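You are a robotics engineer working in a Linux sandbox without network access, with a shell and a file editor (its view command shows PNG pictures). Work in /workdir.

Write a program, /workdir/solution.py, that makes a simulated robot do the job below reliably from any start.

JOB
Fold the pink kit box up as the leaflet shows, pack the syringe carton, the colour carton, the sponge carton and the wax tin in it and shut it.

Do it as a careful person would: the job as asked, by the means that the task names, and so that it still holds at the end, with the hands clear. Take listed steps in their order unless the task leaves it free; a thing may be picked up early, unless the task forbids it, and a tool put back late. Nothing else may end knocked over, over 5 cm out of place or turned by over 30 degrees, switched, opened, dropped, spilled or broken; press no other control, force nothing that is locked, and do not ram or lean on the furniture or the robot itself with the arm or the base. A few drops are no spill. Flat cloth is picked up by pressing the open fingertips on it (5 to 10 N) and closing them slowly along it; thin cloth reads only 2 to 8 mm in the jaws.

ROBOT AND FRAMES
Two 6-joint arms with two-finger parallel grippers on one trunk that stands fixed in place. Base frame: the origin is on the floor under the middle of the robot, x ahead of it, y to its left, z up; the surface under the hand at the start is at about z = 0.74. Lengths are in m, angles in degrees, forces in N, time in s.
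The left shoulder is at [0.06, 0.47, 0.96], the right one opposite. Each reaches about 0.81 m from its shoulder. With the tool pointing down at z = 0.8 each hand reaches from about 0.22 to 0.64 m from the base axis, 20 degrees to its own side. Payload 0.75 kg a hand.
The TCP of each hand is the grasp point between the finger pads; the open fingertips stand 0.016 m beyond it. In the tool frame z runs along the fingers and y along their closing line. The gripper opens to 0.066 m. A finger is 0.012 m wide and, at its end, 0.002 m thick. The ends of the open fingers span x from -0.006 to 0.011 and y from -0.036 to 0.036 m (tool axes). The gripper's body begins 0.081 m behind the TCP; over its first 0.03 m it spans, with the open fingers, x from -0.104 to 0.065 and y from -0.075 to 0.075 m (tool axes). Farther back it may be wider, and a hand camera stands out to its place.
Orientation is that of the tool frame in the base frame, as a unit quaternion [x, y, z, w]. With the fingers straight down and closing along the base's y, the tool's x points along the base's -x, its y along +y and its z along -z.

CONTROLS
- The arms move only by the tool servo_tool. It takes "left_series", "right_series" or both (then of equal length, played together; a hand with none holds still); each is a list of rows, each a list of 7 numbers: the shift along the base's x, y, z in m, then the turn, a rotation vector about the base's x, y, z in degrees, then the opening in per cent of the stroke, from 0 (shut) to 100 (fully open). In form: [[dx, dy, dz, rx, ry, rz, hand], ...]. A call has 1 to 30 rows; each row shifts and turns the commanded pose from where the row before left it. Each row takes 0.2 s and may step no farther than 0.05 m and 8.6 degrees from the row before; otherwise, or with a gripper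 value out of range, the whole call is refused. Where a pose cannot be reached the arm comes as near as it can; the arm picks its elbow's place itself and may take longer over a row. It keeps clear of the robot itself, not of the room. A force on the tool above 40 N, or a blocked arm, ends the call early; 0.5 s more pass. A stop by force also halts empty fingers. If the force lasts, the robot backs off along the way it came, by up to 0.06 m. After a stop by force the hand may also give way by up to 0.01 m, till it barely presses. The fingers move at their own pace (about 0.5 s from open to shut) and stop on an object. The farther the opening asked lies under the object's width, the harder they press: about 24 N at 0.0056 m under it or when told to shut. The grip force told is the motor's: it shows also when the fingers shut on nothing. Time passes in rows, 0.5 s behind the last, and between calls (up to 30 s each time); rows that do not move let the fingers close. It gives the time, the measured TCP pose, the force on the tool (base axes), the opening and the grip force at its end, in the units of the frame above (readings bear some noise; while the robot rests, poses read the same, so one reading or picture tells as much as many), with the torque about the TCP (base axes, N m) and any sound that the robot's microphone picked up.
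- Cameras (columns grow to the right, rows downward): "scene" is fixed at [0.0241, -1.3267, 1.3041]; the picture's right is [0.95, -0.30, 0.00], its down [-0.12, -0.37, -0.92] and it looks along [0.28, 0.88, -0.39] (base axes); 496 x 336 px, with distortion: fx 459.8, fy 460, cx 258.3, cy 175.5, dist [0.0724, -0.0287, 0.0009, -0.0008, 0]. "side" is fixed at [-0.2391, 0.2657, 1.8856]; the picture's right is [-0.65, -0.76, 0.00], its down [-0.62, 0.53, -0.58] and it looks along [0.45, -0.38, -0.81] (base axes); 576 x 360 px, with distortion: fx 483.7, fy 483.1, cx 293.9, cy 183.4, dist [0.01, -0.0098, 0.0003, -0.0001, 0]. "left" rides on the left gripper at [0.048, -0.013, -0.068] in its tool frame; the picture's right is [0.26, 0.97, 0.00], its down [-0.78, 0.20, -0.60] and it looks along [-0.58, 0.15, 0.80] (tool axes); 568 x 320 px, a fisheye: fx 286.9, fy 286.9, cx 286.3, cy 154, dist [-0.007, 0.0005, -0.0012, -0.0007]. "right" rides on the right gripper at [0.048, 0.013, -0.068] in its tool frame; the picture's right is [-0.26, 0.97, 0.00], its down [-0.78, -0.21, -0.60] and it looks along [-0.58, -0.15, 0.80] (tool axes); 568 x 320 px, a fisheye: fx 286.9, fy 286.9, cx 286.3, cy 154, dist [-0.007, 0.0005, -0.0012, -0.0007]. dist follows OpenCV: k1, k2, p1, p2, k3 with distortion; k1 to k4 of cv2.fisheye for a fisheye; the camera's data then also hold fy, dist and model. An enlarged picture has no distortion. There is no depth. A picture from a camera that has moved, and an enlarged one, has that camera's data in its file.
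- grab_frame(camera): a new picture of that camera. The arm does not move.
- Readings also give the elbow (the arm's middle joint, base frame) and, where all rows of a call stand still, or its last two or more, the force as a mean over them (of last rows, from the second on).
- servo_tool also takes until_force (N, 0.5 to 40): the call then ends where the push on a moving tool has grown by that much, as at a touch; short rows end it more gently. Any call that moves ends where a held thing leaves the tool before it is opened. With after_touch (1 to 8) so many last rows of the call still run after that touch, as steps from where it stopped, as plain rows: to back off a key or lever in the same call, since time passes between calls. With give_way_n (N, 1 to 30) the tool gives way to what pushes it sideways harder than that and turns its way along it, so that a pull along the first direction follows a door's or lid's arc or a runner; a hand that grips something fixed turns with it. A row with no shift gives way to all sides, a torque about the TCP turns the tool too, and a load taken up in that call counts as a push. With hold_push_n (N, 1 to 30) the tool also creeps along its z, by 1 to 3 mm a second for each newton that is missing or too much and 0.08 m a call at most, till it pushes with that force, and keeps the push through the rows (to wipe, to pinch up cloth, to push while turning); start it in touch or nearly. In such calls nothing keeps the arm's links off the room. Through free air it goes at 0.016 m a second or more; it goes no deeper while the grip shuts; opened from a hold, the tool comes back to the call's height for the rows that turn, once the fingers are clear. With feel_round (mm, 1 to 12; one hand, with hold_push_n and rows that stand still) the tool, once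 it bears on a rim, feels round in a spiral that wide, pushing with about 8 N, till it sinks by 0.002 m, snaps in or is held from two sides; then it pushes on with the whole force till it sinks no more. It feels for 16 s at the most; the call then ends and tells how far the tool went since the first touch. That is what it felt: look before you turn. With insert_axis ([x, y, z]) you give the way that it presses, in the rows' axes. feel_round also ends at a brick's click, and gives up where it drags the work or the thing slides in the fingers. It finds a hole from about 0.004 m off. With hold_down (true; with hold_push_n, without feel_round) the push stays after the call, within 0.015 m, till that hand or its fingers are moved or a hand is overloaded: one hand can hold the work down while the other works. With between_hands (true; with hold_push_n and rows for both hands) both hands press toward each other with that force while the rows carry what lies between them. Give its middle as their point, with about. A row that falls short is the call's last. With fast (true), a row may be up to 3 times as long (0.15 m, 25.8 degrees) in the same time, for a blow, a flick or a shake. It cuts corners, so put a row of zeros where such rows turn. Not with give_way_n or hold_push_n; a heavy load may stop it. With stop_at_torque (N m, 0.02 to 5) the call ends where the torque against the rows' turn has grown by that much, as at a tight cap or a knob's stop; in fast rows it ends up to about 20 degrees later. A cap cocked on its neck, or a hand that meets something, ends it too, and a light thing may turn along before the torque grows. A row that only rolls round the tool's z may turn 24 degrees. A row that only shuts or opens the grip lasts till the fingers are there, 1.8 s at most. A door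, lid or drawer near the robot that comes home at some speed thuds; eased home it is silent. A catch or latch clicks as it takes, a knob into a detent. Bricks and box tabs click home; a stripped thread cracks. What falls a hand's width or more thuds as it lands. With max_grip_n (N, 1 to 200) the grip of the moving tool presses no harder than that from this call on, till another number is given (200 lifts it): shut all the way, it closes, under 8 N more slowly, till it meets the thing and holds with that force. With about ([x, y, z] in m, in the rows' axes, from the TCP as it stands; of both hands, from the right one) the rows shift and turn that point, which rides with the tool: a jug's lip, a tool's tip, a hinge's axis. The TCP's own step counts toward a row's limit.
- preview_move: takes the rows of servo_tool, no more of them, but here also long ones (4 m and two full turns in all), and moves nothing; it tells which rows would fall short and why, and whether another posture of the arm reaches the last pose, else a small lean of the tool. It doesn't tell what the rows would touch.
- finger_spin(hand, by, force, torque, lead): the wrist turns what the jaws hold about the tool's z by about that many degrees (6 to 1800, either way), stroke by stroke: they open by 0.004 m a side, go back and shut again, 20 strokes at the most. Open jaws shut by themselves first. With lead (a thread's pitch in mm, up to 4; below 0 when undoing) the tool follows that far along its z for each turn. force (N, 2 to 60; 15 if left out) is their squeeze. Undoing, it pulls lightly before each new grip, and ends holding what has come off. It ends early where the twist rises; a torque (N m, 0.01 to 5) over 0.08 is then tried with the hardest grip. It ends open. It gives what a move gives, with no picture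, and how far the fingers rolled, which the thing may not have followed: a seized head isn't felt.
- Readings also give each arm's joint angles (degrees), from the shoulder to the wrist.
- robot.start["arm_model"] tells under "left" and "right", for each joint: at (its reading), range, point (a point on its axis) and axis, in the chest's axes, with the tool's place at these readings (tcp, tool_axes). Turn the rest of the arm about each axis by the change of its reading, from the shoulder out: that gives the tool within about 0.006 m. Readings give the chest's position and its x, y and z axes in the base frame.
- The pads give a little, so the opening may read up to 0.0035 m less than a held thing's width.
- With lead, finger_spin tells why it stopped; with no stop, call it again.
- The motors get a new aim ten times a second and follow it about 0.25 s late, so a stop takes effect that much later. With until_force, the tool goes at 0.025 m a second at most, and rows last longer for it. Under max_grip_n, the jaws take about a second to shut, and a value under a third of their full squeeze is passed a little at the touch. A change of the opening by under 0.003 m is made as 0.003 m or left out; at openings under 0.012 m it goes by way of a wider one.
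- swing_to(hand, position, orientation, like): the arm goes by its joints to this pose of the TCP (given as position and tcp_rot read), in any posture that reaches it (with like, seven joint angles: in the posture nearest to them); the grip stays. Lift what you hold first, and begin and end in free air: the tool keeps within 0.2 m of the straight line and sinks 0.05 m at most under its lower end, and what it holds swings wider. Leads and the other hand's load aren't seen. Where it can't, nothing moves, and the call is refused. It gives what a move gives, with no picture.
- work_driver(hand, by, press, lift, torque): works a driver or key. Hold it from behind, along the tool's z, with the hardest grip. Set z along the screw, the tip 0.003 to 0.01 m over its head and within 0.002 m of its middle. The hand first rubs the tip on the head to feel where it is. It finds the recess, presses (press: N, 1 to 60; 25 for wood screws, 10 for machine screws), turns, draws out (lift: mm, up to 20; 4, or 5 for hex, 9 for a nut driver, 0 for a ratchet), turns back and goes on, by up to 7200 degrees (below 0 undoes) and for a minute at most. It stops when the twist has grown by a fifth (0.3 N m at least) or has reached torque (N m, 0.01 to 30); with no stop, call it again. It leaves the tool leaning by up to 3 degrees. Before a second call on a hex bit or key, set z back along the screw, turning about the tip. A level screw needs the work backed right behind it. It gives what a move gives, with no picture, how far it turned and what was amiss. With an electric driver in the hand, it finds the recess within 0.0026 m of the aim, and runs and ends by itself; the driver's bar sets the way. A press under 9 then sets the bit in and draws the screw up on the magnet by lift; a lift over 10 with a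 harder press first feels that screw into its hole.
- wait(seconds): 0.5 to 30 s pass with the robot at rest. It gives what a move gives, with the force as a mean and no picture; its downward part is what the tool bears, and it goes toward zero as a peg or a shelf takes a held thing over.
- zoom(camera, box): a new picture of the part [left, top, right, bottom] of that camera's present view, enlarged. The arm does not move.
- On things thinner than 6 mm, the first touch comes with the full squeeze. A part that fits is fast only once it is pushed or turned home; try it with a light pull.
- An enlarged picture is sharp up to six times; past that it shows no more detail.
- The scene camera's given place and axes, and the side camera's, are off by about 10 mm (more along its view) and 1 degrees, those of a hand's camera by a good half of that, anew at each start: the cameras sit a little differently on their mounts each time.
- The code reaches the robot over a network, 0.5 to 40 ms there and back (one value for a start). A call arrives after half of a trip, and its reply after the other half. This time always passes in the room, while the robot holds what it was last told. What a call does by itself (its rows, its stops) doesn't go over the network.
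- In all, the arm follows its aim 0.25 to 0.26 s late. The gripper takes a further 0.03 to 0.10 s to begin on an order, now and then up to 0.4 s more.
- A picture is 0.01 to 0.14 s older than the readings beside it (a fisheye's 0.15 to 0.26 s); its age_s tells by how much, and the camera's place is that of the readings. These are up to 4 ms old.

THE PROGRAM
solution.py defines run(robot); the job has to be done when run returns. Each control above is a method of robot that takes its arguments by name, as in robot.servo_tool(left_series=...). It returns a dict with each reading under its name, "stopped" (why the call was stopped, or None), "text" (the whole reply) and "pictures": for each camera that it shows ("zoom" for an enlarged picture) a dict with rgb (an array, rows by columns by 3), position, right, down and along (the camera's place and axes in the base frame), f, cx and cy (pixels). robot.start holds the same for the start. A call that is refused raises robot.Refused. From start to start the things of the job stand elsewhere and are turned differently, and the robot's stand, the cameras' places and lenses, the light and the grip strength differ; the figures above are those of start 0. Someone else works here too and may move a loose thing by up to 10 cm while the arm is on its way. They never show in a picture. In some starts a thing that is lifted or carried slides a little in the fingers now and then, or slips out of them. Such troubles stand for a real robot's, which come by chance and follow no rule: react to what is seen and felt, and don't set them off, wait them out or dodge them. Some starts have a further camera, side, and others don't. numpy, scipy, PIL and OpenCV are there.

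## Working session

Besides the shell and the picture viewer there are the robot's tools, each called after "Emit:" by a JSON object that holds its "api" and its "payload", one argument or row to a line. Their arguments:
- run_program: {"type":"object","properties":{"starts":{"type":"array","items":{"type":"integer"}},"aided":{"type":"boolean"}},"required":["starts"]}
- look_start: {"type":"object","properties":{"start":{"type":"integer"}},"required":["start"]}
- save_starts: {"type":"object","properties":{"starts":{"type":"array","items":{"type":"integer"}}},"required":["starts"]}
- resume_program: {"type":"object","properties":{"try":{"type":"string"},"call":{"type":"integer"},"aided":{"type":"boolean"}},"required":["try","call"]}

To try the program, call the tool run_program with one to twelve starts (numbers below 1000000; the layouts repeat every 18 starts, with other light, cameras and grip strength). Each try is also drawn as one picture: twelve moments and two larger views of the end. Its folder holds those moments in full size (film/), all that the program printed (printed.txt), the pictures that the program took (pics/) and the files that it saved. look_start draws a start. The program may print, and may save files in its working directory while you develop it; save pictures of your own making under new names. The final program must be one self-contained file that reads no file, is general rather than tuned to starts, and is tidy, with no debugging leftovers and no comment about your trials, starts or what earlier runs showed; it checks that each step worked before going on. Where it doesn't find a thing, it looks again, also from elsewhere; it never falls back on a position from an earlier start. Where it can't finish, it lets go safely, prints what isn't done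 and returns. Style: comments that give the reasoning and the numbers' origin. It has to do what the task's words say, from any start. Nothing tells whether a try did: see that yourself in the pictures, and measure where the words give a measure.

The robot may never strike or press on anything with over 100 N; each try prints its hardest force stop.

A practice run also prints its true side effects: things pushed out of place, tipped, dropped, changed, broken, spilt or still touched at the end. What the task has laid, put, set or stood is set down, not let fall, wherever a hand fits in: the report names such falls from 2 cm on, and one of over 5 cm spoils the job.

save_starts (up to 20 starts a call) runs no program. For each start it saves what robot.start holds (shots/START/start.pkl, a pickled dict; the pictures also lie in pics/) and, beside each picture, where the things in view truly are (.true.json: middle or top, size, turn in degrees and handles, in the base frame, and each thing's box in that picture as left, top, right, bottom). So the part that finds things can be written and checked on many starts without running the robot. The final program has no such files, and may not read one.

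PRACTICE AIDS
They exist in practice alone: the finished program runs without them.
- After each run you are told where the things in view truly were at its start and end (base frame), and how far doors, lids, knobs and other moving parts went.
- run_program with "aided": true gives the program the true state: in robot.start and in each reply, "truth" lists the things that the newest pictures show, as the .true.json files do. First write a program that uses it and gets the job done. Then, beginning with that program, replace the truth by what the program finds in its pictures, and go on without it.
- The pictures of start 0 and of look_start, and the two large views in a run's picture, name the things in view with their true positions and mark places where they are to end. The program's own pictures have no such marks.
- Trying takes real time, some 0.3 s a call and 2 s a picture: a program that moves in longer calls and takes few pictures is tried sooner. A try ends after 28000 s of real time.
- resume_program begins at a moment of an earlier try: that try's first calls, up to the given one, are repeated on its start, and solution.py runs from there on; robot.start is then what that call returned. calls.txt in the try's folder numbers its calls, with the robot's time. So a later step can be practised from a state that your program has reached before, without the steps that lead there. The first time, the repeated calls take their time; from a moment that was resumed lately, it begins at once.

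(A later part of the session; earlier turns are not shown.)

```bash
cd /workdir; cat src/e_arm.py src/g_mover.py
```

```text
# ---------------------------------------------------------------------------------------- the arms

# Measured on the robot, from the shoulder out: how stiffly each motor holds its aim (N m per
# degree), and by how many degrees friction leaves it short of it.
STIFFNESS = np.array([1.6, 4.0, 3.6, 0.75, 1.2, 0.2])
FRICTION = np.array([0.37, 0.8, 0.33, 0.22, 0.18, 0.33])
# The hand's outermost points in the tool frame: the ends of the fingers' rail, the bracket, the
# camera, the fingers' roots and the wrist. The first three follow the sizes given in the task.
HULL = np.array([(x, y, z) for xs, ys, zs in (((-14, 14), (-75, 75), (-81, -111)),
                                              ((-104,), (-22, 22), (-81, -130)),
                                              ((65,), (-25, 25), (-68, -100)),
                                              ((-22, 28), (-60, 60), (-40,)),
                                              ((-35, 35), (-35, 35), (-200,)))
                 for x in xs for y in ys for z in zs], float)
PLATFORM = np.array([170.0, 90.0])  # x and z of the front upper edge of the robot's own platform
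# The joints' ranges in robot.start['arm_model'] less a margin, and without the straight wrist.
JOINT_RANGE = np.array([(-168, -100, 0, -168, 12, -168), (168, 68.5, 165, 168, 122, 168)])
NO_PUSH = np.zeros(3)


class Arm:
    """One arm, moved by the true pose of its tool.

    The true joint angles are the read ones plus `offset`. The rows of servo_tool are steps of a
    commanded pose that cannot be read, so `aim` keeps book of it. Each aim lies beyond its goal by
    the friction, and by what the soft joints give under the force that the tool is to exert.
    """

    def __init__(self, rig, side):
        self.rig, self.side = rig, side
        self.offset = np.zeros(6)
        picture = rig.readings['pictures'][side]
        u, _, v = np.linalg.svd(np.column_stack([picture[k] for k in ('right', 'down', 'along')]))
        self.mount = inv(self.read_pose) @ frame(u @ v, np.multiply(picture['position'], 1000) - TABLE * Z)
        self.balance = np.ones(3, np.float32)
        self.opening = self.width
        self.finger = 0  # which fingertip bears the load: +-1 as in hand(), 0 for the middle
        self.slipped_at = None
        self.forget()

    def forget(self):
        """After a stop, the robot's aim is where the arm stands."""
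        self.aim, self.goal, self.trust = self.read_pose, self.pose, 0
        self.lag, self.load, self.trim = np.zeros(6), NO_PUSH, np.zeros(3)

    def reading(self, name):
        return np.array(self.rig.readings['%s_%s' % (self.side, name)], float)

    @property
    def read_pose(self):
        R = Rotation.from_quat(self.reading('tcp_rot')).as_matrix()
        return frame(R, self.reading('position') * 1000 - TABLE * Z)

    @property
    def q(self):
        return joints(self.side, self.read_pose)

    @property
    def pose(self):
        return forward(self.side, self.q + self.offset)

    @property
    def width(self):
        return float(self.reading('gripper_width')) * 1000

    @property
    def miss(self):
        """From the fingertips to where they should be."""
        return apply(self.goal, TIP) - apply(self.pose, TIP)

    def look(self):
        return View(self.rig.call('grab_frame', camera=self.side)['pictures'][self.side], self)

    def room(self, M, push=NO_PUSH):
        """How many mm the arm has to spare at a pose (or many), pushing with a force."""
        q = joints(self.side, M) - self.offset
        q = q + torques(self.side, q, TIP, push) / STIFFNESS
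        # By preview_move, the robot refuses aims with the wrist beyond 598 mm, with the hand near
        # the arm's own foot, or with HULL within 6 mm of PLATFORM.
        aim = forward(self.side, q)
        spare = [593 - norm(wrist(self.side, P), axis=-1) for P in (M, aim)]
        spare.append(norm((apply(M[..., None, :, :], HULL) - SHOULDER[self.side])[..., :2], axis=-1).min(-1) - 140)
        for P, keep in ((M, 0), (aim, 9)):
            beyond = apply(P[..., None, :, :], HULL)[..., ::2] - PLATFORM
            gap = np.where((beyond > 0).all(-1), norm(beyond, axis=-1), beyond.max(-1))
            spare.append(gap.min(-1) - keep)
        # A degree at a joint counts as 3 mm.
        spare.append(3 * np.minimum(q - JOINT_RANGE[0], JOINT_RANGE[1] - q).min(-1))
        if self.rig.leaflet:
            spare.append(self.rig.leaflet.distance(apply(M[..., None, :, :], HULL)).min(-1) - 8)
        return np.min(spare, 0)

    def _split(self, M):
        """Tip, lean and yaw: in these terms paths are straight and never wind the wrist up."""
        sideways = np.cross(M[:3, 2], Z)
        lean = sideways / (norm(sideways) + 1e-12) * np.degrees(np.arctan2(norm(sideways), -M[2, 2]))
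        upright = Rotation.from_rotvec(-lean, degrees=True).as_matrix() @ M[:3, :3] @ DOWN
        middle = -45 if self.side == 'left' else 45
        return np.r_[apply(M, TIP), lean, wrap(heading(upright[:, 0]) - middle) + middle]

    def _path(self, poses, openings, step, turn):
        a, was, path = self._split(self.goal), self.opening, []
        for M, opening in zip(poses, openings):
            b = self._split(M)
            count = int(max(norm(b[:3] - a[:3]) / step, norm(b[3:] - a[3:]) / turn, 0.01) - 1e-6) + 1
            for k in np.arange(1, count + 1) / count:
                x = a + (b - a) * k
                R = Rotation.from_rotvec(x[3:6], degrees=True).as_matrix() @ rot(Z, x[6]) @ DOWN
                path.append((frame(R, x[:3] - R @ TIP), was + (opening - was) * k))
            a, was = b, opening
        return path

    def move(self, poses, opening=None, push=None, step=25, turn=6, rest=0, **options):
        """Runs through poses, then rests for some rows. Returns why the robot stopped, or None.

        `opening` is one width, taken up at once, or one for each pose. The force that the tool
        exerts goes over to `push` along the way. `step` and `turn` are the most for a row.
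        """
        poses = np.reshape(poses, (-1, 4, 4))
        if np.ndim(opening) == 0:
            self.opening = self.opening if opening is None else opening
            opening = [self.opening] * len(poses)
        path = self._path(poses, opening, step, turn)
        loads = np.linspace(self.load, self.load if push is None else push, len(path) + 1)[1:]
        plan = [(*point, load) for point, load in zip(path, loads)]
        plan += plan[-1:] * rest
        if (norm(wrist(self.side, poses), axis=-1) > 600).any():
            raise Trouble('the %s arm does not reach its goal' % self.side)
        while plan:
            rows = [self._row(*point) for point in plan[:30]]
            reply = self.rig.call('servo_tool', **{self.side + '_series': rows}, **options)
            short = 'out of reach' in reply['text'] or norm(self.miss) > 35
            stopped = reply['stopped'] or ('it fell short' if short else None)
            # Card that slides off a pad ends a call just as a lost load does; the move goes on.
            slipped = stopped and re.search(r'row (\d+).*held thing left', stopped)
            if stopped:
                self.forget()
            if slipped:
                self.slipped_at = apply(self.pose, TIP)
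            elif stopped:
                return stopped
            done = int(slipped[1]) if slipped else 30
            plan = plan[done:] or (plan[-1:] if slipped and len(plan) > 1 else [])
        return None

    def _row(self, M, opening, load):
        q = joints(self.side, M)
        # Friction changes sides as soon as a joint's goal has moved by a tenth of a degree.
        self.lag = np.clip(self.lag + (q - joints(self.side, self.goal)) / 0.06, -1, 1)
        q = q - self.offset
        point = TIP + Y * self.finger * min(opening + 3, OPEN) / 2
        aim = forward(self.side, q + FRICTION * self.lag + torques(self.side, q, point, load) / STIFFNESS)
        way = aim[:3, 3] + self.trim - self.aim[:3, 3]
        turn = Rotation.from_matrix(aim[:3, :3] @ self.aim[:3, :3].T).as_rotvec(degrees=True)
        part = min(1, 49 / (norm(way) + 1e-9), 8.5 / (norm(turn) + 1e-9))  # a row's limits
        R = Rotation.from_rotvec(turn * part, degrees=True).as_matrix()
        self.aim = frame(R @ self.aim[:3, :3], self.aim[:3, 3] + way * part)
        self.goal, self.opening, self.load = M, opening, load
        return np.r_[way * part / 1000, turn * part, np.clip(100 * opening / OPEN, 0, 100)].tolist()

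    def reach(self, poses, opening=None, within=None, **options):
        """Moves through free air and comes to rest, with `within` that near to the last pose."""
        poses = np.reshape(poses, (-1, 4, 4))
        for _ in range(4):
            self.goal, self.load, self.trim = self.pose, NO_PUSH, np.zeros(3)
            stopped = self.move(poses, opening, rest=3, **options)
            if stopped:
                raise Trouble('the %s arm was stopped: %s' % (self.side, stopped))
            # Nothing touches the tool, so what a moved joint misses by is an error in the books.
            wrong = (self.q + self.offset - joints(self.side, self.goal)) * abs(self.lag)
            self.aim = forward(self.side, joints(self.side, self.aim) + wrong * (0.6 if self.trust else 1))
            self.trust += 1
            if within is None or norm(self.miss) < within:
                return
            poses = poses[-1:]

    def make_up(self, rows=2):
        """Under load: aims farther by most of what the tips still miss, by 12 mm in all at most."""
        self.trim = self.trim + 0.7 * self.miss
        self.trim *= min(1, 12 / (norm(self.trim) + 1e-9))
        if rows:
            self.move([self.goal] * rows)

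    def travel(self, M, height, opening=None, within=None):
        """Goes to a pose by way of a height that clears whatever lies between."""
        ends = [self.pose, M]
        over = [shift(0, 0, max(0, height - apply(P, TIP)[2])) @ P for P in ends]
        near = norm(ends[0][:2, 3] - M[:2, 3]) < 15 and norm(untwist(inv(ends[0]) @ M)[3:]) < 10
        self.reach([M] if near else [*over, M], opening, within, step=35, turn=7)

    def grip(self, opening, force=200, rows=6):
        """Opens or shuts the jaws in place; under a force limit they need over a second."""
        return self.move([self.goal] * rows, opening, max_grip_n=force)


class Rig:
    """The robot: its latest readings, its two arms, and the leaflet that they must keep clear of."""

    def __init__(self, robot):
        self.robot, self.readings, self.leaflet, self.clicks = robot, robot.start, None, 0
        self.left, self.right = Arm(self, 'left'), Arm(self, 'right')
        self.arms = (self.left, self.right)

    def call(self, name, **arguments):
        try:
            reply = getattr(self.robot, name)(**arguments)
        except self.robot.Refused as refusal:
            raise Trouble('the robot refused %s: %s' % (name, refusal)) from refusal
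        if 'left_position' in reply:
            self.readings = reply
        self.clicks += str(reply.get('heard')).count('click')
        return reply

    def wait(self, seconds):
        self.call('wait', seconds=float(seconds))


def looking_at(target, distance, yaw=0, lean=0, toward=0):
    """Tool pose whose camera has the target in the part of its picture that the fingers leave free."""
    R = hand((0, 0, 0), yaw, lean, toward)[:3, :3]
    # The lens sits at (48, 0, -68); that free part lies 22 degrees ahead of the fingers' axis.
    return frame(R, np.asarray(target, float) - R @ ((48, 0, -68) + distance * rot(Y, -22) @ Z))


class Calibration:
    """Joint offsets and camera mounts that make all pictures of the resting box agree."""

    def __init__(self, rig, views):
        self.arms = rig.arms
        self.mounts, weights = [], []
        for arm in self.arms:
            mount, information = fit_mount([v for v in views if v.arm is arm])
            arm.mount = mount
            self.mounts.append(mount)
            # Offsets are 1 to 2 degrees a joint.
            weights.append(np.block([[np.eye(6) / 1.7, np.zeros((6, 6))],
                                     [np.zeros((6, 6)), np.linalg.cholesky(information).T]]))
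        self.weights = np.array(weights)
        self.x = np.zeros((2, 12))
        self.places, self.sightings = [], []

    def begin(self, pose):
        """Starts a series of pictures during which the box stays where it is."""
        self.places.append([*pose[:2, 3], heading(pose[:, 0])])

    def add(self, view, fit):
        C = inv(view.pose) @ fit.pose
        # The fit's own doubt, and 0.4 mm and 0.08 degrees that the joints add from pose to pose.
        doubt = inv(fit.information + np.diag(np.r_[np.full(6, 1e-4), np.full(len(NAMES), 1.0)]))[:6, :6]
        swing = np.eye(6)
        swing[:3, 3:] = np.radians(np.cross(inv(C)[:3, 3], np.eye(3))).T
        doubt += swing @ np.diag(np.repeat([0.4, 0.08], 3) ** 2) @ swing.T
        self.sightings.append((self.arms.index(view.arm), view.q, len(self.places) - 1, inv(C),
                               np.linalg.cholesky(inv(doubt)).T))

    def _misfits(self, x):
        own, places = x[:24].reshape(2, 12), x[24:].reshape(-1, 3)
        mounts = [remount(mount, part[6:]) for mount, part in zip(self.mounts, own)]
        out = [(self.weights @ own[..., None]).ravel()]
        for k, q, place, seen, weight in self.sightings:
            camera = forward(self.arms[k].side, q + own[k, :6]) @ mounts[k]
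            misfit = weight @ untwist(seen @ inv(camera) @ planar(*places[place]))
            # A picture that disagrees with the rest by far counts for little.
            out.append(misfit / (1 + (misfit ** 2).sum() / 30) ** 0.25)
        return np.concatenate(out)

    def solve(self):
        """Sets the arms' calibration and returns the box's pose."""
        x = least_squares(self._misfits, np.r_[self.x.ravel(), np.ravel(self.places)], max_nfev=12).x
        self.x, self.places = x[:24].reshape(2, 12), list(x[24:].reshape(-1, 3))
        for arm, mount, part in zip(self.arms, self.mounts, self.x):
            arm.offset, arm.mount = part[:6], remount(mount, part[6:])
            arm.goal = arm.pose
        return planar(*self.places[-1])


# ------------------------------------------------------------------------------------ moving things

# What the flat blank and the low fingers round it take up of the table: half width, v from, v to.
WORK_AREA = np.array([(155, -320, 165), (105, -320, 195), (50, -320, 245)])
BOX_AREA = np.array([(150, -320, 105)])  # the same once the front wall is up
ITEM_GRIP = 8  # N: ample for things of some tens of grams, and gentle on light cartons


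def beyond_area(area, B, P):
    """How far points P (world) lie outside an area round the box at pose(s) B; the least of them."""
    u, v, _ = np.moveaxis(apply(inv(B)[..., None, :, :], P), -1, 0)
    return np.min([np.max([abs(u) - half, low - v, v - high], 0) for half, low, high in area], 0).min(-1)


def between(A, B, count):
< truncated lines 292-293 >
...[*M[:2, 3], heading(M[:, 0])] for M in (A, B))
    return planar(*np.linspace(a, b, count).T)


class Mover(Bench):
    """Moves the things and the box to where the arms can work on them."""

    def __init__(self, robot):
        super().__init__(robot)
        self.site = None  # where the box is to be for the work that needs both arms

    # ---- things

    def grasps(self, item, packing=False):
        """Tool poses in the item's frame, the width that each grips, and how awkward each is."""
        slack = (0, 25, -25) if item.size[0] > 100 and not packing else (0,)
        grips = item.grips if item.round or not packing else item.grips[:1]
        leans, rolls = ((0, 10, -10), (0,)) if packing else ((0, 15, -15, 30, -30, 42, -42), (0, 13, -13))
        poses, widths, costs = [], [], []
        for grip, flip, lean, roll, along in itertools.product(grips, (0, 180), leans, rolls, slack):
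            width = item.size[1] if item.round or grip else item.size[0]
            R = rot(Z, grip + flip - 90) @ rot(X, roll) @ rot(Y, lean) @ DOWN
            # The fingertips end 5 mm above the table, the last 16 mm of the pads round the middle.
            tip = (along, 0, 5 + (width / 2 + 6) * np.sin(np.radians(abs(roll)))) + 8 * R[:, 2] * (1, 1, 0)
            M = frame(R, tip - R @ TIP)
            if apply(M, HULL[HULL[:, 2] < -60])[:, 2].min() > 28:
                poses.append(M)
                widths.append(width)
                costs.append(abs(lean) * 0.4 + abs(roll) * 1.2 + abs(along) * 0.3 + (width > 50) * 5)
        return np.array(poses), np.array(widths), np.array(costs)

    def clear_of_others(self, item, P):
        """How far points (..., n, 3) are from the other things and from the box; the least of them."""
        spare = [np.full(P.shape[:-1], 100.0)]
        for thing in self.items:
            if thing is not item:
                spare.append((abs(apply(inv(thing.pose), P)[..., :2]) - thing.size[:2] / 2).max(-1))
        corners = self.box.corners
        area = [(abs(corners[:, 0]).max(), corners[:, 1].min(), corners[:, 1].max())]
        return np.minimum(np.min(spare, (0, -1)), beyond_area(area, self.box.pose, P[..., None, :]).min(-1) + 6)

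    def grasp_room(self, arm, item, M, width):
        """Room for the arm, and for its open fingers beside the item, at world poses M."""
        fingers = grid([-8, 14], [-1, 1], [8]).reshape(-1, 3)
        fingers = fingers * np.stack(np.broadcast_arrays(1, np.minimum(width + 16, OPEN) / 2 + 7, 1), -1)[..., None, :]
        spare = self.clear_of_others(item, apply(M[..., None, :, :], fingers))
        return np.minimum(np.minimum(arm.room(M), arm.room(shift(0, 0, 70) @ M)), 2 * spare)

    def best_grasp(self, arm, item, packing=False):
        """(pose in the item's frame, width) of the arm's best grasp, or None."""
        G, widths, costs = self.grasps(item, packing)
        room = self.grasp_room(arm, item, item.pose @ G, widths)
        k = np.argmax(np.minimum(room, 12) - costs - 1000 * (room < 0))
        return (G[k], widths[k]) if room[k] >= 0 else None

    def free_spot(self, arm, item, grasp, width, keep_free):
        """Where the arm best sets the item down: out of the way and handy for the left hand, or
        failing that nearer to the left arm. Returns None if there is no such place.
        """
        places = grid(np.arange(200, 640, 12), np.arange(-120, 400, 12), np.arange(0, 360, 30)).reshape(-1, 3)
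        places = places[norm(places[:, :2] - SHOULDER['left'][:2], axis=1) < 620]
        B = planar(*places.T)
        rim = apply(B[:, None], item.rim)
        # Other things are kept far enough off for a finger to fit between.
        spare = np.minimum(self.table.room(rim).min(-1) - 10, self.clear_of_others(item, rim) - 24)
        B, rim, spare = B[spare > 0], rim[spare > 0], spare[spare > 0]
        spare = np.minimum(spare, self.grasp_room(arm, item, B @ grasp, width))
        G, widths, costs = self.grasps(item, True)
        handy = self.grasp_room(self.left, item, B[:, None] @ G[costs < 9], widths[costs < 9]).max(-1) - 4
        away = np.min([beyond_area(area, M, rim) for area, M in keep_free], 0)
        # Things go as far out of the way as they can without taking the room of those to follow.
        score = (np.minimum(spare, 8) + np.minimum(handy, 8) + np.minimum(away, 15) + 100 * (away > 0) * (handy > 0)
                 - 0.01 * norm(B[:, :2, 3] - item.pose[:2, 3], axis=1) - 1000 * (spare < 0))
        if len(B) == 0 or score.max() < -500:
            return None
        return B[score.argmax()]

    def pick(self, arm, item, grasp, width):
        """Takes the item, unless a last look shows that it has been moved. Tells if it is held."""
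        opening = min(width + 16, OPEN)
        self.park(self.other(arm))
        self.fly(arm, shift(0, 0, 50) @ item.pose @ grasp, OPEN)
        before = item.pose
        if not self.sight(item, [arm.look()], 6.5) or norm(item.pose[:2, 3] - before[:2, 3]) > 12:
            return False
        # The outline does not tell a thing's ends apart, nor the tin's turn.
        turned = 0 if item.round else wrap(heading(item.pose[:, 0]) - heading(before[:, 0]), 180)
        item.pose = planar(*item.pose[:2, 3], heading(before[:, 0]) + turned)
        M = item.pose @ grasp
        if abs(turned) > 15 or arm.room(M) < -4:
            return False
        arm.reach(shift(0, 0, 22) @ M, opening, within=1.5)
        arm.reach(M, step=8)
        arm.grip(0, ITEM_GRIP, rows=9)
        if abs(arm.width - width + 1) < 6:
            return True
        self.let_go(arm, opening)
        return False

    def let_go(self, arm, opening):
        arm.grip(opening, rows=3)
        arm.reach(shift(0, 0, 60) @ arm.pose, step=12)

    def bring(self, arm, item, grasp, width, target, height):
        """Carries the held item with its underside at a height, and sets it down at the target."""
        M = target @ grasp
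        over = [shift(0, 0, height + apply(grasp, TIP)[2] - apply(P, TIP)[2]) @ P for P in (arm.goal, M)]
        for poses, step in ((over[:1], 10), (over[1:], 15), ([shift(0, 0, 9) @ M], 8)):
            arm.slipped_at = apply(poses[0], TIP)
            arm.reach(poses, within=1.5, step=step, turn=5)
            if abs(arm.width - width + 1) > 7:
                item.pose = planar(*arm.slipped_at[:2], 0)
                self.let_go(arm, OPEN)
                return False
        arm.move([M] * 3, step=3)
        item.pose = planar(*target[:2, 3], heading(target[:, 0]))
        self.let_go(arm, min(width + 10, OPEN))
        return True

    def stow(self, item, keep_free):
        """Gets an item out of the areas given, to where the left hand can take it for packing."""
        def done():
            rim = apply(item.pose, item.rim)
            return (min(beyond_area(area, M, rim) for area, M in keep_free) > -4
                    and self.best_grasp(self.left, item, True))

        for _ in range(7):
            if done():
                return
            self.find(item)
            for arm in self.rig.arms if not done() else ():
                grasp = self.best_grasp(arm, item)
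                spot = grasp and self.free_spot(arm, item, *grasp, keep_free)
                if spot is not None and norm(untwist(inv(spot) @ item.pose)) > 15:
                    height = 32 + (self.box.top if self.box.top > 10 else 0)
                    if self.pick(arm, item, *grasp):
                        self.bring(arm, item, *grasp, spot, height)
                    self.find(item)
                    break
            else:
                break
        if not done():
            raise Trouble('the %s could not be put out of the way' % item.name)

    def make_way(self, area, poses):
        """Stows every loose thing that lies in the area round any of these poses of the box."""
        keep_free = [(area, M) for M in poses] + [(WORK_AREA if self.box['wall top'] < 70 else BOX_AREA, self.site)]
        for item in sorted(self.items, key=lambda item: norm(item.pose[:3, 3] - SHOULDER['left'])):
            if not item.packed:
                self.stow(item, keep_free)

    # ---- the box

    def work(self, arm, poses, opening=None, push=None, **options):
        """Arm.move with poses and force in the box frame."""
        B = self.box.pose
        return arm.move(B @ np.asarray(poses), opening, None if push is None else B[:3, :3] @ push, **options)

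    def hover(self, arm, M, opening):
        """Goes to a pose of the box frame and looks; if the box has been moved, goes after it."""
        for _ in range(3):
            before = self.box.pose
            self.fly(arm, before @ M, opening)
            if not self.box.update(arm.look()):
                self.observe(arm)
                if norm(untwist(inv(before) @ self.box.pose)) < 4:
                    return self.fly(arm, self.box.pose @ M, opening)
            elif norm(untwist(inv(before) @ self.box.pose)) < 8:
                return None
            if arm.room(self.box.pose @ M) < 0:
                break
        raise Trouble('the box is not where it was')

    def press(self, arm, pose_at, force, lean=0, sideways=NO_PUSH):
        """Sets the fingertips down on flat card, pose_at(height of the tips), and keeps them pressed.

        The aim first goes as far under the card as the soft arm needs for that force; the robot's
        own control, which pushes along the fingers, then only has to trim it.
        """
        arm.reach(self.box.pose @ pose_at(8), within=1.5)
        self.work(arm, [pose_at(z) for z in (5.5, CARD, CARD, CARD, CARD)], push=sideways - (force - 1) * Z)
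        self.work(arm, [pose_at(CARD)] * 4, **holding(force, lean))

    def unload(self, arm):
        """Takes the force off until the tips have just left the card."""
        M, pressed = arm.goal, apply(arm.pose, TIP)[2]
        for rise in range(2, 16, 3):
            arm.move([shift(0, 0, rise) @ M] * 3, push=NO_PUSH)
            if apply(arm.pose, TIP)[2] > pressed + 0.7:
                break
        arm.trust = 0

    def lift_off(self, arm, height=70):
        """Takes the force off before moving away: a pressed tip would drag the card along."""
        self.unload(arm)
        arm.finger = 0
        arm.reach(shift(0, 0, height) @ arm.pose)

    def room_at(self, B, needs):
        """The least room, with the box at pose(s) B, for it and for (arm, pose, force) in its frame."""
        corners = apply(B[..., None, :, :], self.box.corners)
        spare = [self.rig.leaflet.distance(corners).min(-1) - 10, corners[..., 0].min(-1) - 110,
                 self.table.room(apply(B[..., None, :, :], grid([-75, 75], [-200, 70], [0]).reshape(-1, 3))).min(-1) - 5]
        return np.min(spare + [arm.room(B @ M, B[..., :3, :3] @ push) for arm, M, push in needs], 0)

    def best_place(self, needs, near, yaws=tuple(range(-20, 21, 4))):
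        """The box's pose with the most room, up to 18 mm, and of those the nearest to a given one."""
        places = grid(np.arange(280, 480, 10), np.arange(-300, 100, 10), yaws).reshape(-1, 3)
        B = planar(*places.T)
        room = self.room_at(B, needs)
        way = norm((places - (*near[:2, 3], heading(near[:, 0]))) * (1, 1, 4), axis=1)
        k = np.argmax(np.minimum(room, 18) - 0.08 * way - 100 * (room < 0))
        if room[k] < -3:
            raise Trouble('there is no place for the box at which the arms can do the next step')
        return B[k]

    def ensure(self, needs):
        """Moves the box, and things in its way, until it lies where these poses can be taken."""
        area = WORK_AREA if self.box['wall top'] < 70 else BOX_AREA
        for attempt in range(6):
            box = self.box
            if self.room_at(box.pose, needs) > (0 if attempt < 3 else -5):
                return self.make_way(area, [box.pose])
            if max(box['near side'], box['far side']) > 65:
                target = self.best_place(needs, between(box.pose, self.site, 4)[2])
                move = self.carry
            else:
                target = self.best_place(needs, box.pose, [heading(box.pose[:, 0])])
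                move = self.drag
            self.make_way(area, between(box.pose, target, 5))
            move(target)
        raise Trouble('the box could not be moved to where the arms can work on it')

    def _best_hold(self, holds, target):
        """Of (cost, arm, pose, force), the one with room for the longest part of the way."""
        way = between(self.box.pose, target, 7)
        rooms = np.array([np.minimum.accumulate(arm.room(way @ M, push)) for _, arm, M, push in holds])
        k = np.argmax(100 * (rooms > 0).sum(1) + np.clip(rooms[:, -1], 0, 15) - [hold[0] for hold in holds])
        if rooms[k, 1] <= 0:
            raise Trouble('neither arm can move the box')
        return holds[k][1], holds[k][2], way[(rooms[k] > 0).sum() - 1]

    def drag(self, target):
        """Slides the flat blank under two pressed fingertips: card grips them better than the table."""
        down = -14 * Z
        arm, M, target = self._best_hold(
            [(abs(v + 60) / 10 + lean / 5, arm, hand((0, v, 0), 0, lean, 180), down)
             for arm in self.rig.arms for v in (-60, 0, -150, 60) for lean in (0, 25)], target)
        self.park(self.other(arm))
        self.hover(arm, shift(0, 0, 60) @ M, OPEN)
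        self.press(arm, lambda z: shift(0, 0, z) @ M, 13)
        way = (target @ M - self.box.pose @ M)[:3, 3]
        arm.move([arm.goal] * 2, push=down + 6 * way / (norm(way) + 1e-9))
        arm.move(target @ shift(0, 0, CARD) @ M, step=5, **holding(12))
        self.lift_off(arm)
        self.box.pose = target
        self.observe(arm)

    def carry(self, target):
        """Slides and turns the box by a raised side, held by its faces 20 mm below its top."""
        holds = []
        for name, s in (('near side', -1), ('far side', 1)):
            if self.box[name] > 65:
                for arm, v, yaw in itertools.product(self.rig.arms, (0, -40, 40), (90, -90)):
                    tip = self.box.points(name, (s * 118, v, CARD / 2))
                    holds.append((abs(v) / 8, arm, hand(tip, yaw, s * (90 - self.box[name])), NO_PUSH))
        arm, M, target = self._best_hold(holds, target)
        self.park(self.other(arm))
        self.hover(arm, M @ shift(0, 0, -70), OPEN)
        arm.reach(self.box.pose @ M @ shift(0, 0, -30), 36)
        arm.reach(self.box.pose @ M, within=2, step=12)
        arm.grip(0, 16, rows=7)
        arm.reach(between(self.box.pose, target, 3)[1:] @ shift(0, 0, 2) @ M, step=10, turn=3)
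        arm.reach(target @ M, within=2)
        self.box.pose = target
        arm.grip(30, rows=3)
        arm.reach(target @ M @ shift(0, 0, -50), step=15)
        self.observe(arm)


def holding(force, lean=0):
    """Options under which the robot keeps a downward force, also after the call."""
    return {'hold_push_n': float(force * np.cos(np.radians(lean))), 'hold_down': True}
```

```bash
cd /workdir; cat src/a_geometry.py | sed -n 1,140p; cat dev/wrap.py; grep -a '^w \|!' runs/062_start4/out.txt | tail -40 | cut -c1-220
```

```text
"""Folds the pink kit box as its leaflet shows, packs the four things in it and shuts it.

Lengths are in mm, angles in degrees, forces in N. The world frame is the base frame with z = 0 on
the table top. The box frame has its origin under the middle of the box's base, u across the box
away from the robot, v toward the front wall (the robot's left) and z up.

The arms are read several degrees wrong, so the program first calibrates them on the flat blank,
whose outline is known, and from then on follows the box and every crease with the hand cameras.
"""
import itertools
import re
from functools import cached_property

import cv2
import numpy as np
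from scipy.ndimage import map_coordinates
from scipy.optimize import least_squares
from scipy.spatial.transform import Rotation

X, Y, Z = np.eye(3)
inv, norm = np.linalg.inv, np.linalg.norm
TABLE = 740.0  # height of the table top in the base frame, from the task


class Trouble(Exception):
    """A step did not work out. It is tried again from what the cameras then show."""


# ---------------------------------------------------------------------------------------- geometry

def unit(deg):
    return np.stack([np.cos(np.radians(deg)), np.sin(np.radians(deg))], -1)


def heading(v):
    return np.degrees(np.arctan2(v[..., 1], v[..., 0]))


def wrap(deg, period=360):
    return (deg + period / 2) % period - period / 2


def rot(axis, deg):
    """Rotation about an axis; deg may be an array."""
    v = np.multiply.outer(np.radians(deg), axis)
    return Rotation.from_rotvec(v.reshape(-1, 3)).as_matrix().reshape(v.shape[:-1] + (3, 3))


def frame(R=np.eye(3), p=(0, 0, 0)):
    p = np.asarray(p, float)
    M = np.zeros(np.broadcast_shapes(R.shape[:-2], p.shape[:-1]) + (4, 4))
    M[..., :3, :3], M[..., :3, 3], M[..., 3, 3] = R, p, 1
    return M


def shift(x, y, z):
    return frame(p=(x, y, z))


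def planar(x, y, yaw):
    return frame(rot(Z, yaw), np.stack([x, y, np.zeros_like(x)], -1))


def apply(M, P):
    return np.einsum('...ij,...j->...i', M[..., :3, :3], np.asarray(P, float)) + M[..., :3, 3]


def twist(x):
    return frame(Rotation.from_rotvec(x[3:6], degrees=True).as_matrix(), x[:3])


def untwist(M):
    return np.r_[M[:3, 3], Rotation.from_matrix(M[:3, :3]).as_rotvec(degrees=True)]


def grid(*axes):
    return np.stack(np.meshgrid(*axes, indexing='ij'), -1)


# -------------------------------------------------------------------------------------- kinematics

# Joint axes and link offsets as in robot.start['arm_model']; the last link ends at the TCP.
SHOULDER = {'left': np.array([60.0, 470, 220]), 'right': np.array([60.0, -470, 220])}
CHAIN = ((Z, (0, 0, 0)), (Y, (0, 0, 0)), (Y, (59.6, 0, 300)),
         (Z, (0, 0, 200)), (Y, (0, 0, 100)), (Z, (0, 0, 199.7)))
DOWN = np.diag([-1.0, 1, -1])   # fingers straight down, closing along y
TIP = np.array([3.6, 0, 16])    # middle of the fingers' ends in the tool frame
OPEN = 66.0


def links(side, q):
    M, out = frame(p=SHOULDER[side]), []
    for (axis, offset), angle in zip(CHAIN, np.moveaxis(q, -1, 0)):
        M = M @ frame(rot(axis, angle), offset)
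        out.append(M)
    return out


def forward(side, q):
    return links(side, q)[-1]


def wrist(side, M):
    """The wrist's centre, from the shoulder."""
    return apply(M, (0, 0, -199.7)) - SHOULDER[side]


def joints(side, M):
    """Elbow-up inverse kinematics of one pose or many; out of reach, the arm is stretched."""
    w = wrist(side, M)
    upper, crook = np.hypot(59.6, 300), np.arctan2(59.6, 300)
    bend = np.arccos(np.clip(((w * w).sum(-1) - upper ** 2 - 300 ** 2) / (600 * upper), -1, 1))
    dip = (np.arctan2(norm(w[..., :2], axis=-1), w[..., 2])
           - np.arctan2(300 * np.sin(bend), upper + 300 * np.cos(bend)))
    q0, q1, q2 = heading(w), np.degrees(dip - crook), np.degrees(bend + crook)
    W = np.swapaxes(rot(Z, q0) @ rot(Y, q1 + q2), -1, -2) @ M[..., :3, :3]
    return np.stack([q0, q1, q2, heading(W[..., :, 2]),
                     np.degrees(np.arccos(np.clip(W[..., 2, 2], -1, 1))),
                     heading(W[..., 2, :] * (-1, 1, 0))], -1)


def torques(side, q, point, force):
    """Joint torques (N m) that exert a force at a point of the tool."""
    chain = links(side, q)
    at = apply(chain[-1], point)
    return np.stack([(np.cross(at - M[..., :3, 3], force) * (M[..., :3, :3] @ axis)).sum(-1)
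                     for M, (axis, _) in zip(chain, CHAIN)], -1) / 1000


def hand(tip, yaw=0, lean=0, toward=0, finger=0, width=0):
    """Tool pose with its fingertips at `tip`.

    At yaw 0 the jaws close along y and the camera looks along x. The hand leans by `lean` toward
    the heading `toward`. With finger = +-1, `tip` is the inner edge of the finger on the tool's
    +-y side, the jaws being `width` apart.
    """
    R = rot((*unit(toward + 90), 0), lean) @ rot(Z, yaw) @ DOWN
    return frame(R, np.asarray(tip, float) - R @ (TIP + Y * finger * width / 2))


# ---- development harness (not part of the final program)
import pickle, sys, time, traceback, io
TRUE = {n: ('pink kit box ' + n.replace('far', 'left').replace('near', 'right').replace('wing', 'lid wing').replace('flap', 'lid flap')) for n in NAMES}
class Spy:
    def __init__(s, robot):
        s.robot = robot; s.start = robot.start; s.Refused = robot.Refused; s.n = 0; s.truth = {}; s.fresh = {}
        s.out = open('out.txt', 'w'); s.data = open('data.pkl', 'wb'); s.note(robot.start)
    def note(s, r):
        if r.get('pictures') and 'truth' in r:
            s.fresh = {t['name']: t for t in r['truth']}; s.truth.update(s.fresh)
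    def p(s, *a): print(s.n, *a, file=s.out, flush=True)
    def __getattr__(s, name):
        def f(**kw):
            r = getattr(s.robot, name)(**kw); s.n += 1; s.note(r)
            extra = [k[:40] + ':' + str(v)[:150] for k, v in r.items() if not k.startswith(('left_', 'right_', 'chest', 'text', 'truth', 'pictures', 'stopped', 'time_s', 'taken')) and 'joints allow' not in k and 'stops so far' not in k and 'ush' not in k]
            if name != 'preview_move' and (r.get('stopped') or extra): s.p('  !', name, (r.get('stopped') or '')[:110], *extra)
            return r
        return f
class Pk(pickle.Pickler):
    def persistent_id(s, o):
        if isinstance(o, type) and o.__module__ == View.__module__ and o.__name__ in globals(): return o.__name__
        if isinstance(o, Spy): return 'SPY'
class Un(pickle.Unpickler):
    def persistent_load(s, n): return globals().get(n)
def _vget(s): return {k: v for k, v in s.__dict__.items() if k not in ('smooth', 'pink', 'blind')}
def _vset(s, d):
    s.__dict__.update(d); s.smooth = cv2.GaussianBlur(s.rgb.astype(np.float32), (0, 0), 0.8); s.pink = s.smooth[..., 0] - s.smooth[..., 1]
View.__getstate__ = _vget; View.__setstate__ = _vset
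Rig.__getstate__ = lambda s: {**s.__dict__, 'readings': {k: v for k, v in s.readings.items() if k not in ('pictures', 'truth')}}
def record(kind, *o): Pk(SPY.data).dump((kind, SPY.n, *o)); SPY.data.flush()
def records(path):
    f = open(path, 'rb')
    while f.peek(1): yield Un(f).load()
def P(*a): SPY.p(*a)
def r1(x): return np.round(x, 1)
def true_pose(truth):
    b = truth.get('pink kit box')
    return None if b is None else planar(b['centre'][0] * 1000, b['centre'][1] * 1000, b['yaw'] - 180)
def xyy(M): return r1([M[0, 3], M[1, 3], heading(M[:, 0])])
def short(n): return ''.join(w[0] for w in n.split()) if ' ' in n else n
def draw(view, pose, angles):
    im = view.rgb[..., ::-1].copy(); C = inv(view.pose) @ pose
    _, Q, _, _ = pink_edges(angles, inv(C)[:3, 3]); px = view.project(apply(C, Q))
    for a in px[~view.hidden(px)]: cv2.circle(im, (int(round(a[0])), int(round(a[1]))), 0, (0, 255, 0), -1)
    return im
_update = Box.update
def update(s, view):
    before = (s.pose.copy(), s.angles.copy(), s.doubt.copy()); ok = _update(s, view); T = SPY.fresh
    record('update', view, before, T)
    bad = []
    for i, n in enumerate(NAMES):
        t = T.get(TRUE[n], {}).get('now')
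        if i and (before[2][i] > 4 or (t is not None and abs(t - s.angles[i]) > 2.5)): bad.append('%s=%.0f(%s)%s' % (short(n), s.angles[i], '-' if t is None else '%.0f' % t, '?%.0f' % s.doubt[i] if s.doubt[i] > 3 else ''))
    B = true_pose(T); e = None if B is None else xyy(inv(B) @ s.pose)
    if bad or not ok or VERBOSE or (e is not None and abs(e).max() > 3): P('   see', view.arm.side[0], 'ok' if ok else 'FAIL', '%d/%.2f' % (s.fit.found.sum(), s.fit.share), np.round(xyy(s.pose)).astype(int), 'err', e, *bad)
    return ok
Box.update = update
def logged(cls, name, fmt):
    old = getattr(cls, name)
    def f(s, *a, **k):
        r = old(s, *a, **k)
        try: t = fmt(s, r, *a, **k)
        except Exception as e: t = 'logerr %r' % e
        if t: P(name, t)
        return r
    f.__name__ = name; setattr(cls, name, f)
def ri(x): return np.round(x).astype(int)
def _item_err(it):
    t = SPY.fresh.get(it.name)
    return '?' if t is None else r1([it.pose[0, 3] - t['centre'][0] * 1000, it.pose[1, 3] - t['centre'][1] * 1000, 0 if it.round else wrap(heading(it.pose[:, 0]) - t['yaw'], 180)])
logged(Mover, 'pick', lambda s, r, arm, it, g, w, *a: '%s %s %s at %s err %s lean %.0f w %.1f G %.1f' % (it.name[:3], arm.side[0], r, ri(xyy(it.pose)), _item_err(it), np.degrees(np.arccos(-g[2, 2])), arm.width, arm.reading('grip_force')))
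logged(Mover, 'bring', lambda s, r, arm, it, *a: '%s %s' % (r, ri(xyy(it.pose))))
logged(Mover, 'best_place', lambda s, r, needs, *a: '%s room %.0f' % (ri(xyy(r)), s.room_at(r, needs)))
logged(Mover, 'carry', lambda s, r, t: ri(xyy(s.box.pose)).tolist())
logged(Mover, 'drag', lambda s, r, t: ri(xyy(s.box.pose)).tolist())
logged(Folder, 'draw_arc', lambda s, r, arm, c, end, *a: '%s %.0f to %s' % (short(c.name), s.box[c.name], r and round(r)))
logged(Folder, 'sweep_ear', lambda s, r, arm, n, end: '%s to %.0f' % (short(n), end))
logged(Bench, 'survey', lambda s, r: 'box %s err %s leaflet %s n=%d' % (ri(xyy(s.box.pose)), xyy(inv(true_pose(SPY.truth)) @ s.box.pose) if SPY.truth else '', ri(xyy(s.rig.leaflet.pose)), len(s.calibration.sightings)))
_sight = Bench.sight
def sight(s, item, views, worst):
    if len(views) == 1: record('sight', views[0], item.name, s.box.pose, s.box.angles.copy(), SPY.fresh)
    return _sight(s, item, views, worst)
Bench.sight = sight
_work = Mover.work
def work(s, arm, *a, **k):
    r = _work(s, arm, *a, **k); R = s.box.pose[:3, :3]
    line = '  w %s tip %s miss %s F %s w %.1f G %.0f' % (arm.side[0], ri(apply(inv(s.box.pose) @ arm.pose, TIP + Y * arm.finger * arm.width / 2)), ri(arm.miss @ R), ri(arm.reading('wrist_force') @ R), arm.width, arm.reading('grip_force'))
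    name = sys._getframe(1).f_code.co_name
    P(line, name if name not in TRACE else trace(*TRACE[name]))
    return r
Mover.work = work
def trace(*names):
    SPY.truth = {}
    for c in ('side', 'scene', 'left'):
        if c in SPY.start['pictures'] or RESUME:
            try: SPY.grab_frame(camera=c)
            except Exception: pass
        if all(TRUE[n] in SPY.truth for n in names): break
    return ' '.join('%s=%s' % (short(n), round(SPY.truth[TRUE[n]]['now']) if TRUE[n] in SPY.truth else '-') for n in names)
TRACE = {}; VERBOSE = False; RESUME = None; LAST = 99; EXTRA = None
def run(robot):
    global SPY
    np.set_printoptions(suppress=True); SPY = Spy(robot); first = 0
    if RESUME:
        job, SPY.n, SPY.truth, first = Un(open(RESUME, 'rb')).load()
    else: job = Job(SPY)
    try:
        for k, step in enumerate(job.steps()):
            if k < first or k > LAST: continue
            if k > first or not RESUME:
                if k: Pk(open('s%d.pkl' % k, 'wb')).dump((job, SPY.n, SPY.truth, k))
            P('STEP', k, step.__name__, 't=%.0f' % job.rig.readings['time_s'], 'cpu=%.0f' % time.process_time())
            job.attempt(step) if hasattr(job, 'attempt') else step()
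        Pk(open('s%d.pkl' % (min(k, LAST) + 1), 'wb')).dump((job, SPY.n, SPY.truth, min(k, LAST) + 1)); P('END t=%.0f' % job.rig.readings['time_s'], 'cpu=%.0f' % time.process_time())
        if EXTRA: EXTRA(job)
    except Exception:
        P('EXC', traceback.format_exc()[-700:]); Pk(open('sx.pkl', 'wb')).dump((job, SPY.n, SPY.truth, k))
463   ! servo_tool stopped in row 2 (left hand): the held thing left the tool; the commanded pose is now the measured one
```

```bash
cd /workdir; cut -c1-150 runs/062_start4/out.txt | head -50; ls runs/062_start4 runs/062_start4/pics | head -40; cat src/f_bench.py | sed -n 1,154p
```

```text
428 STEP 5 roll_front t=1102 cpu=1
431    see r ok 95/0.82 [404 -22   1] err [-2.9 -2.1 -0.7] wt=4(4)?6 iw=8(10)?6 fs=88(91)
437   w r tip [ 21 -23  14] miss [ -1  -7 -10] F [-7  0 39] w 0.0 G 22 press
438   w r tip [ 15 -39   3] miss [5 9 1] F [ 4  7 16] w 0.0 G 22 press
440    see l ok 184/0.88 [408 -26   2] err [-3.2 -3.4 -0.2] wt=4(4)?6 iw=9(10)?5 fs=88(92) fbe=92(90)
444   w l tip [ 53 112  84] miss [0 2 1] F [ 0  1 -2] w 14.8 G 0 fw=62 wt=4 iw=10 ns=86 fs=92
446   w l tip [53 81 90] miss [1 1 2] F [-2  2  1] w 21.8 G 0 fw=80 wt=7 iw=12 ns=86 fs=92
448   w l tip [53 62 86] miss [ 1 -2  3] F [-2  4  2] w 36.6 G 0 fw=90 wt=8 iw=14 ns=86 fs=92
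450   w l tip [53 49 82] miss [1 1 0] F [-3  5  4] w 46.6 G 0 fw=91 wt=18 iw=23 ns=86 fs=92
452   w l tip [53 45 77] miss [ 1  3 -1] F [-2  2  6] w 50.3 G 2 fw=91 wt=23 iw=26 ns=86 fs=92
454   w l tip [55 48 69] miss [-1 -3 -2] F [-1  1  7] w 50.3 G 3 fw=90 wt=30 iw=28 ns=86 fs=92
456   w l tip [54 46 50] miss [-1 -6  6] F [-1  0  6] w 50.0 G 2 fw=85 wt=71 iw=27 ns=86 fs=91
458   w l tip [54 41 41] miss [-1 -4  4] F [-2  2  5] w 47.4 G 1 fw=90 wt=82 iw=26 ns=88 fs=91
460   w l tip [53 40 31] miss [1 0 1] F [-2  3  4] w 42.5 G 1 fw=90 wt=97 iw=25 ns=90 fs=91
462   w l tip [53 43 27] miss [ 1  2 -6] F [-4  5  8] w 33.7 G 2 fw=90 wt=98 iw=32 ns=90 fs=91
463   ! servo_tool stopped in row 2 (left hand): the held thing left the tool; the commanded pose is now the measured one
465   w l tip [55 51 20] miss [-1  2 -5] F [ 2 -3  5] w 24.8 G 3 fw=90 wt=98 iw=51 ns=90 fs=91
467   w l tip [55 56 20] miss [-1  4 -7] F [ 0 -3  2] w 19.6 G 17 fw=89 wt=98 iw=61 ns=90 fs=91
469   w l tip [55 60 21] miss [-1  6 -8] F [ 3 -6  6] w 15.9 G 20 fw=89 wt=80 iw=86 ns=90 fs=91
478   w r tip [-58  68  51] miss [1 2 3] F [ 0  1 10] w 0.0 G 22 fw=89 wt=80 iw=88 ns=90 fs=91
480   w r tip [-58  68  51] miss [1 2 1] F [ 1  1 17] w 0.0 G 22 fw=89 wt=80 iw=88 ns=90 fs=91
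482   w r tip [-58  68  51] miss [1 2 0] F [ 1  1 22] w 0.0 G 22 fw=89 wt=80 iw=88 ns=90 fs=91
484   w r tip [-58  68  51] miss [ 1  2 -1] F [ 0  1 28] w 0.0 G 22 fw=89 wt=80 iw=87 ns=90 fs=91
486   w r tip [-58  68  50] miss [1 2 0] F [ 3  4 34] w 0.0 G 22 fw=89 wt=80 iw=87 ns=90 fs=91
488   w r tip [-59  68  50] miss [ 2  2 -1] F [ 2  2 35] w 0.0 G 22 fw=89 wt=80 iw=87 ns=90 fs=91
501    see l ok 208/0.81 [414 -13   3] err [-2.5 -4.6 -0. ] fw=53(52) wt=53(56)?8 iw=54(51)?10 fbe=92(90) ns=84(90)
501 EXC Traceback (most recent call last):
  File "solution.py", line 2171, in run
    job.attempt(step) if hasattr(job, 'attempt') else step()
                                                      ~~~~^^
  File "solution.py", line 1846, in roll_front
    raise Trouble('the tabs of the inner wall did not catch')
<run_path>.Trouble: the tabs of the inner wall did not catch

runs/062_start4:
calls.txt
data.pkl
film
film.png
out.txt
pics
printed.txt
solution.py
sx.pkl

runs/062_start4/pics:
485_right.json
485_right.png
494_left.json
494_left.png
498_side.json
498_side.png
500_side.json
500_side.png
502_side.json
502_side.png
504_side.json
504_side.png
506_side.json
506_side.png
508_side.json
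508_side.png
510_side.json
510_side.png
512_side.json
512_side.png
514_side.json
514_side.png
516_side.json
516_side.png
519_side.json
519_side.png
521_side.json
521_side.png
# ----------------------------------------------------------------------------- looking and finding

class Bench:
    """The scene as it is known, and the ways of looking at it."""

    def __init__(self, robot):
        self.rig = Rig(robot)
        self.left, self.right = self.rig.arms
        self.box, self.items = Box(), kit_items()
        self.calibration, self.table, self.views = None, None, []

    def other(self, arm):
        return self.right if arm is self.left else self.left

    def fly(self, arm, M, opening=None, within=None):
        """Takes a hand to a pose in the world, over the box and the things."""
        arm.travel(M, max(self.box.top, 20) + 35, opening, within)

    def park(self, arm):
        """Takes an arm to its own side, out of the other's way."""
        M = hand((290, 340 if arm is self.left else -400, 230))
        if norm(arm.pose[:3, 3] - M[:3, 3]) > 30:
            self.fly(arm, M, OPEN)

    def look_round(self):
        """Pictures of the whole table; leaning toward the robot, a camera sees the far side."""
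        views = []
        for arm in self.rig.arms:
            self.park(arm)
        for arm, places in ((self.left, (330, 110)), (self.right, (-380, -160))):
            for y, lean in zip(np.repeat(places, 2), (-25, 18, 18, -25)):
                self.fly(arm, hand((300, y, 260), 0, lean), OPEN)
                views.append(arm.look())
            self.park(arm)
        return views

    def survey(self):
        """Finds the flat blank, calibrates the arms on it, and maps what else is on the table."""
        for arm in self.rig.arms:
            arm.travel(hand((290, 340 if arm is self.left else -400, 260)), 260, OPEN)
        self.views = self.look_round()
        self.calibration = Calibration(self.rig, self.views)
        self.box.pose = search_box(self.views, self.box.angles, planar(400, -150, 0), 320, 60)
        self.calibration.begin(self.box.pose)
        for view in sorted(self.views, key=self._blank_in_view, reverse=True)[:4]:
            self.calibrate_by(view)
        if not self.calibration.sightings:
            raise Trouble('the flat box was not found')
        for arm in (self.right, self.left):
            if self.calibrate(arm) < 2:
                raise Trouble('the %s camera did not make out the flat box' % arm.side)
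            arm.balance = white_balance([v for v in self.views if v.arm is arm], self.box)
            self.park(arm)
        self.rig.leaflet = Leaflet(self.views)
        for item in self.items:
            if not self.sight(item, self.views, 2.5):
                self.find(item)
        self.table = TableMap(self.views, self.box, self.items)

    def _blank_in_view(self, view):
        return (~view.colours_at(apply(self.box.pose, RIM_POINT)[None])[1]).sum()

    def calibrate_by(self, view):
        """Adds a picture to the calibration if it shows the box well."""
        box, sigma = self.box, np.r_[25, 25, 15, 4, 4, 4, np.clip(self.box.doubt, 0.3, 2)]
        fit = Fit(view, box.pose, box.angles, sigma)
        if fit.share < 0.75:
            fit = max(fit, Fit(view, search_box([view], box.angles, box.pose, 80, 15), box.angles, sigma),
                      key=lambda f: f.found.sum())
        # The first fit's search was drawn to its guess; this one starts from the answer.
        fit = Fit(view, fit.pose, box.angles, np.minimum(sigma, [4] * 3 + [1] * 3 + [2] * len(NAMES)))
        if fit.share < 0.65 or fit.found.sum() < 80:
            return False
        self.calibration.add(view, fit)
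        box.pose = self.calibration.solve()
        return True

    def calibrate(self, arm):
        """Looks at the box's near end with the hand turned and leant in ways as it will be at work."""
        s, good = (1 if arm is self.left else -1), 0
        for u, v, distance, yaw, lean, toward in (
                (0, 100, 270, 0, 0, 0), (60, 90, 220, -90, 15, 90), (-60, 100, 200, 0, 40, 90),
                (0, 120, 210, 90, 25, 45), (60, 60, 230, -45, 30, 180), (-80, 110, 190, 0, 25, 20),
                (0, 90, 330, -60, 35, 100), (0, 110, 280, 30, 45, 110), (0, 130, 340, 0, 30, 120),
                (0, 150, 380, -90, 30, 90), (0, 150, 400, -45, 45, 130)):
            v += 50 * (arm is self.right)
            M = self.box.pose @ looking_at((u, s * v, 0), distance, s * yaw, lean, s * toward)
            # The leaflet stands behind the blank and leans away from it.
            tip = apply(M, TIP)
            if arm.room(M) > 0 and tip[0] < self.box.pose[0, 3] + 60 and apply(inv(self.box.pose), tip)[0] < 60:
                arm.travel(M, 120, OPEN)
                self.views.append(arm.look())
                good += self.calibrate_by(self.views[-1])
            if good == 6:
                break
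        return good

    def viewpoints(self, arm, target, distance):
        """Poses from which an arm can look at a point, the plainest first and each unlike the last."""
        home = heading(SHOULDER[arm.side] - target)
        options = grid([0, 60], [0, 45, -45, 90, -90], [0, 15, 30, 45], [home, 180, 0]).reshape(-1, 4)
        options = options[np.argsort(abs(options[:, :3]) @ (0.4, 0.3, 1), kind='stable')]
        poses = np.array([looking_at(target, distance + more, *turns) for more, *turns in options])
        others = apply(self.other(arm).pose, HULL)
        apart = norm(apply(poses[:, None], HULL)[:, :, None] - others, axis=-1).min((1, 2))
        eyes = []
        for M in poses[(arm.room(poses) > 0) & (apart > 90) & (apply(poses, TIP)[:, 2] > self.box.top + 30)]:
            eye = apply(M, arm.mount[:3, 3])
            if all(norm(eye - before) > 90 for before in eyes):
                eyes.append(eye)
                yield M

    def observe(self, arm, *names, at=None, within=2.5):
        """Looks at the box from above until it is made out and the named creases are measured."""
        box, wanted = self.box, [INDEX[name] for name in names]
        if at is None:
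            at = np.mean([box.points(n, CORNERS[INDEX[n]]).mean(0) for n in names or ['base']], 0) * (0.8, 0.9, 1)
        seen = False
        for _, M in zip(range(4), self.viewpoints(arm, apply(box.pose, at), 260)):
            self.fly(arm, M, OPEN)
            seen |= box.update(arm.look())
            if seen and (box.doubt[wanted] < within).all():
                return
        if not seen or (box.doubt[wanted] > 2.5 * within).any():
            raise Trouble('the %s camera did not make out the %s' % (arm.side, ' and '.join(names) or 'box'))

    def sight(self, item, views, worst):
        """Takes the item's pose from its best sighting in some pictures, if one is good enough."""
        found = [(misfit + (0 if item.pose is None else 0.004 * norm(M[:2, 3] - item.pose[:2, 3])), M)
                 for view in views for misfit, M in item.sightings(view, self.box)
                 if misfit < worst and 150 < M[0, 3] < 760 and -600 < M[1, 3] < 420]
        if found:
            item.pose = min(found, key=lambda f: f[0])[1]
        return bool(found)

    def find(self, item, arm=None):
        """Looks for an item where it was last seen, and failing that all over the table."""
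        for attempt in range(3):
            if item.pose is not None:
                looker = arm or (self.left if item.pose[1, 3] > -100 else self.right)
                self.park(self.other(looker))
                for _ in range(2):
                    # A partial sighting only tells where to look next.
                    for _, M in zip(range(2), self.viewpoints(looker, item.pose[:3, 3], 260)):
                        self.fly(looker, M, OPEN)
                        view = looker.look()
                        if self.sight(item, [view], 2.5 + attempt):
                            return
                    if not self.sight(item, [view], 9):
                        break
            self.sight(item, self.look_round(), 9)
        raise Trouble('the %s was not found' % item.name)
```

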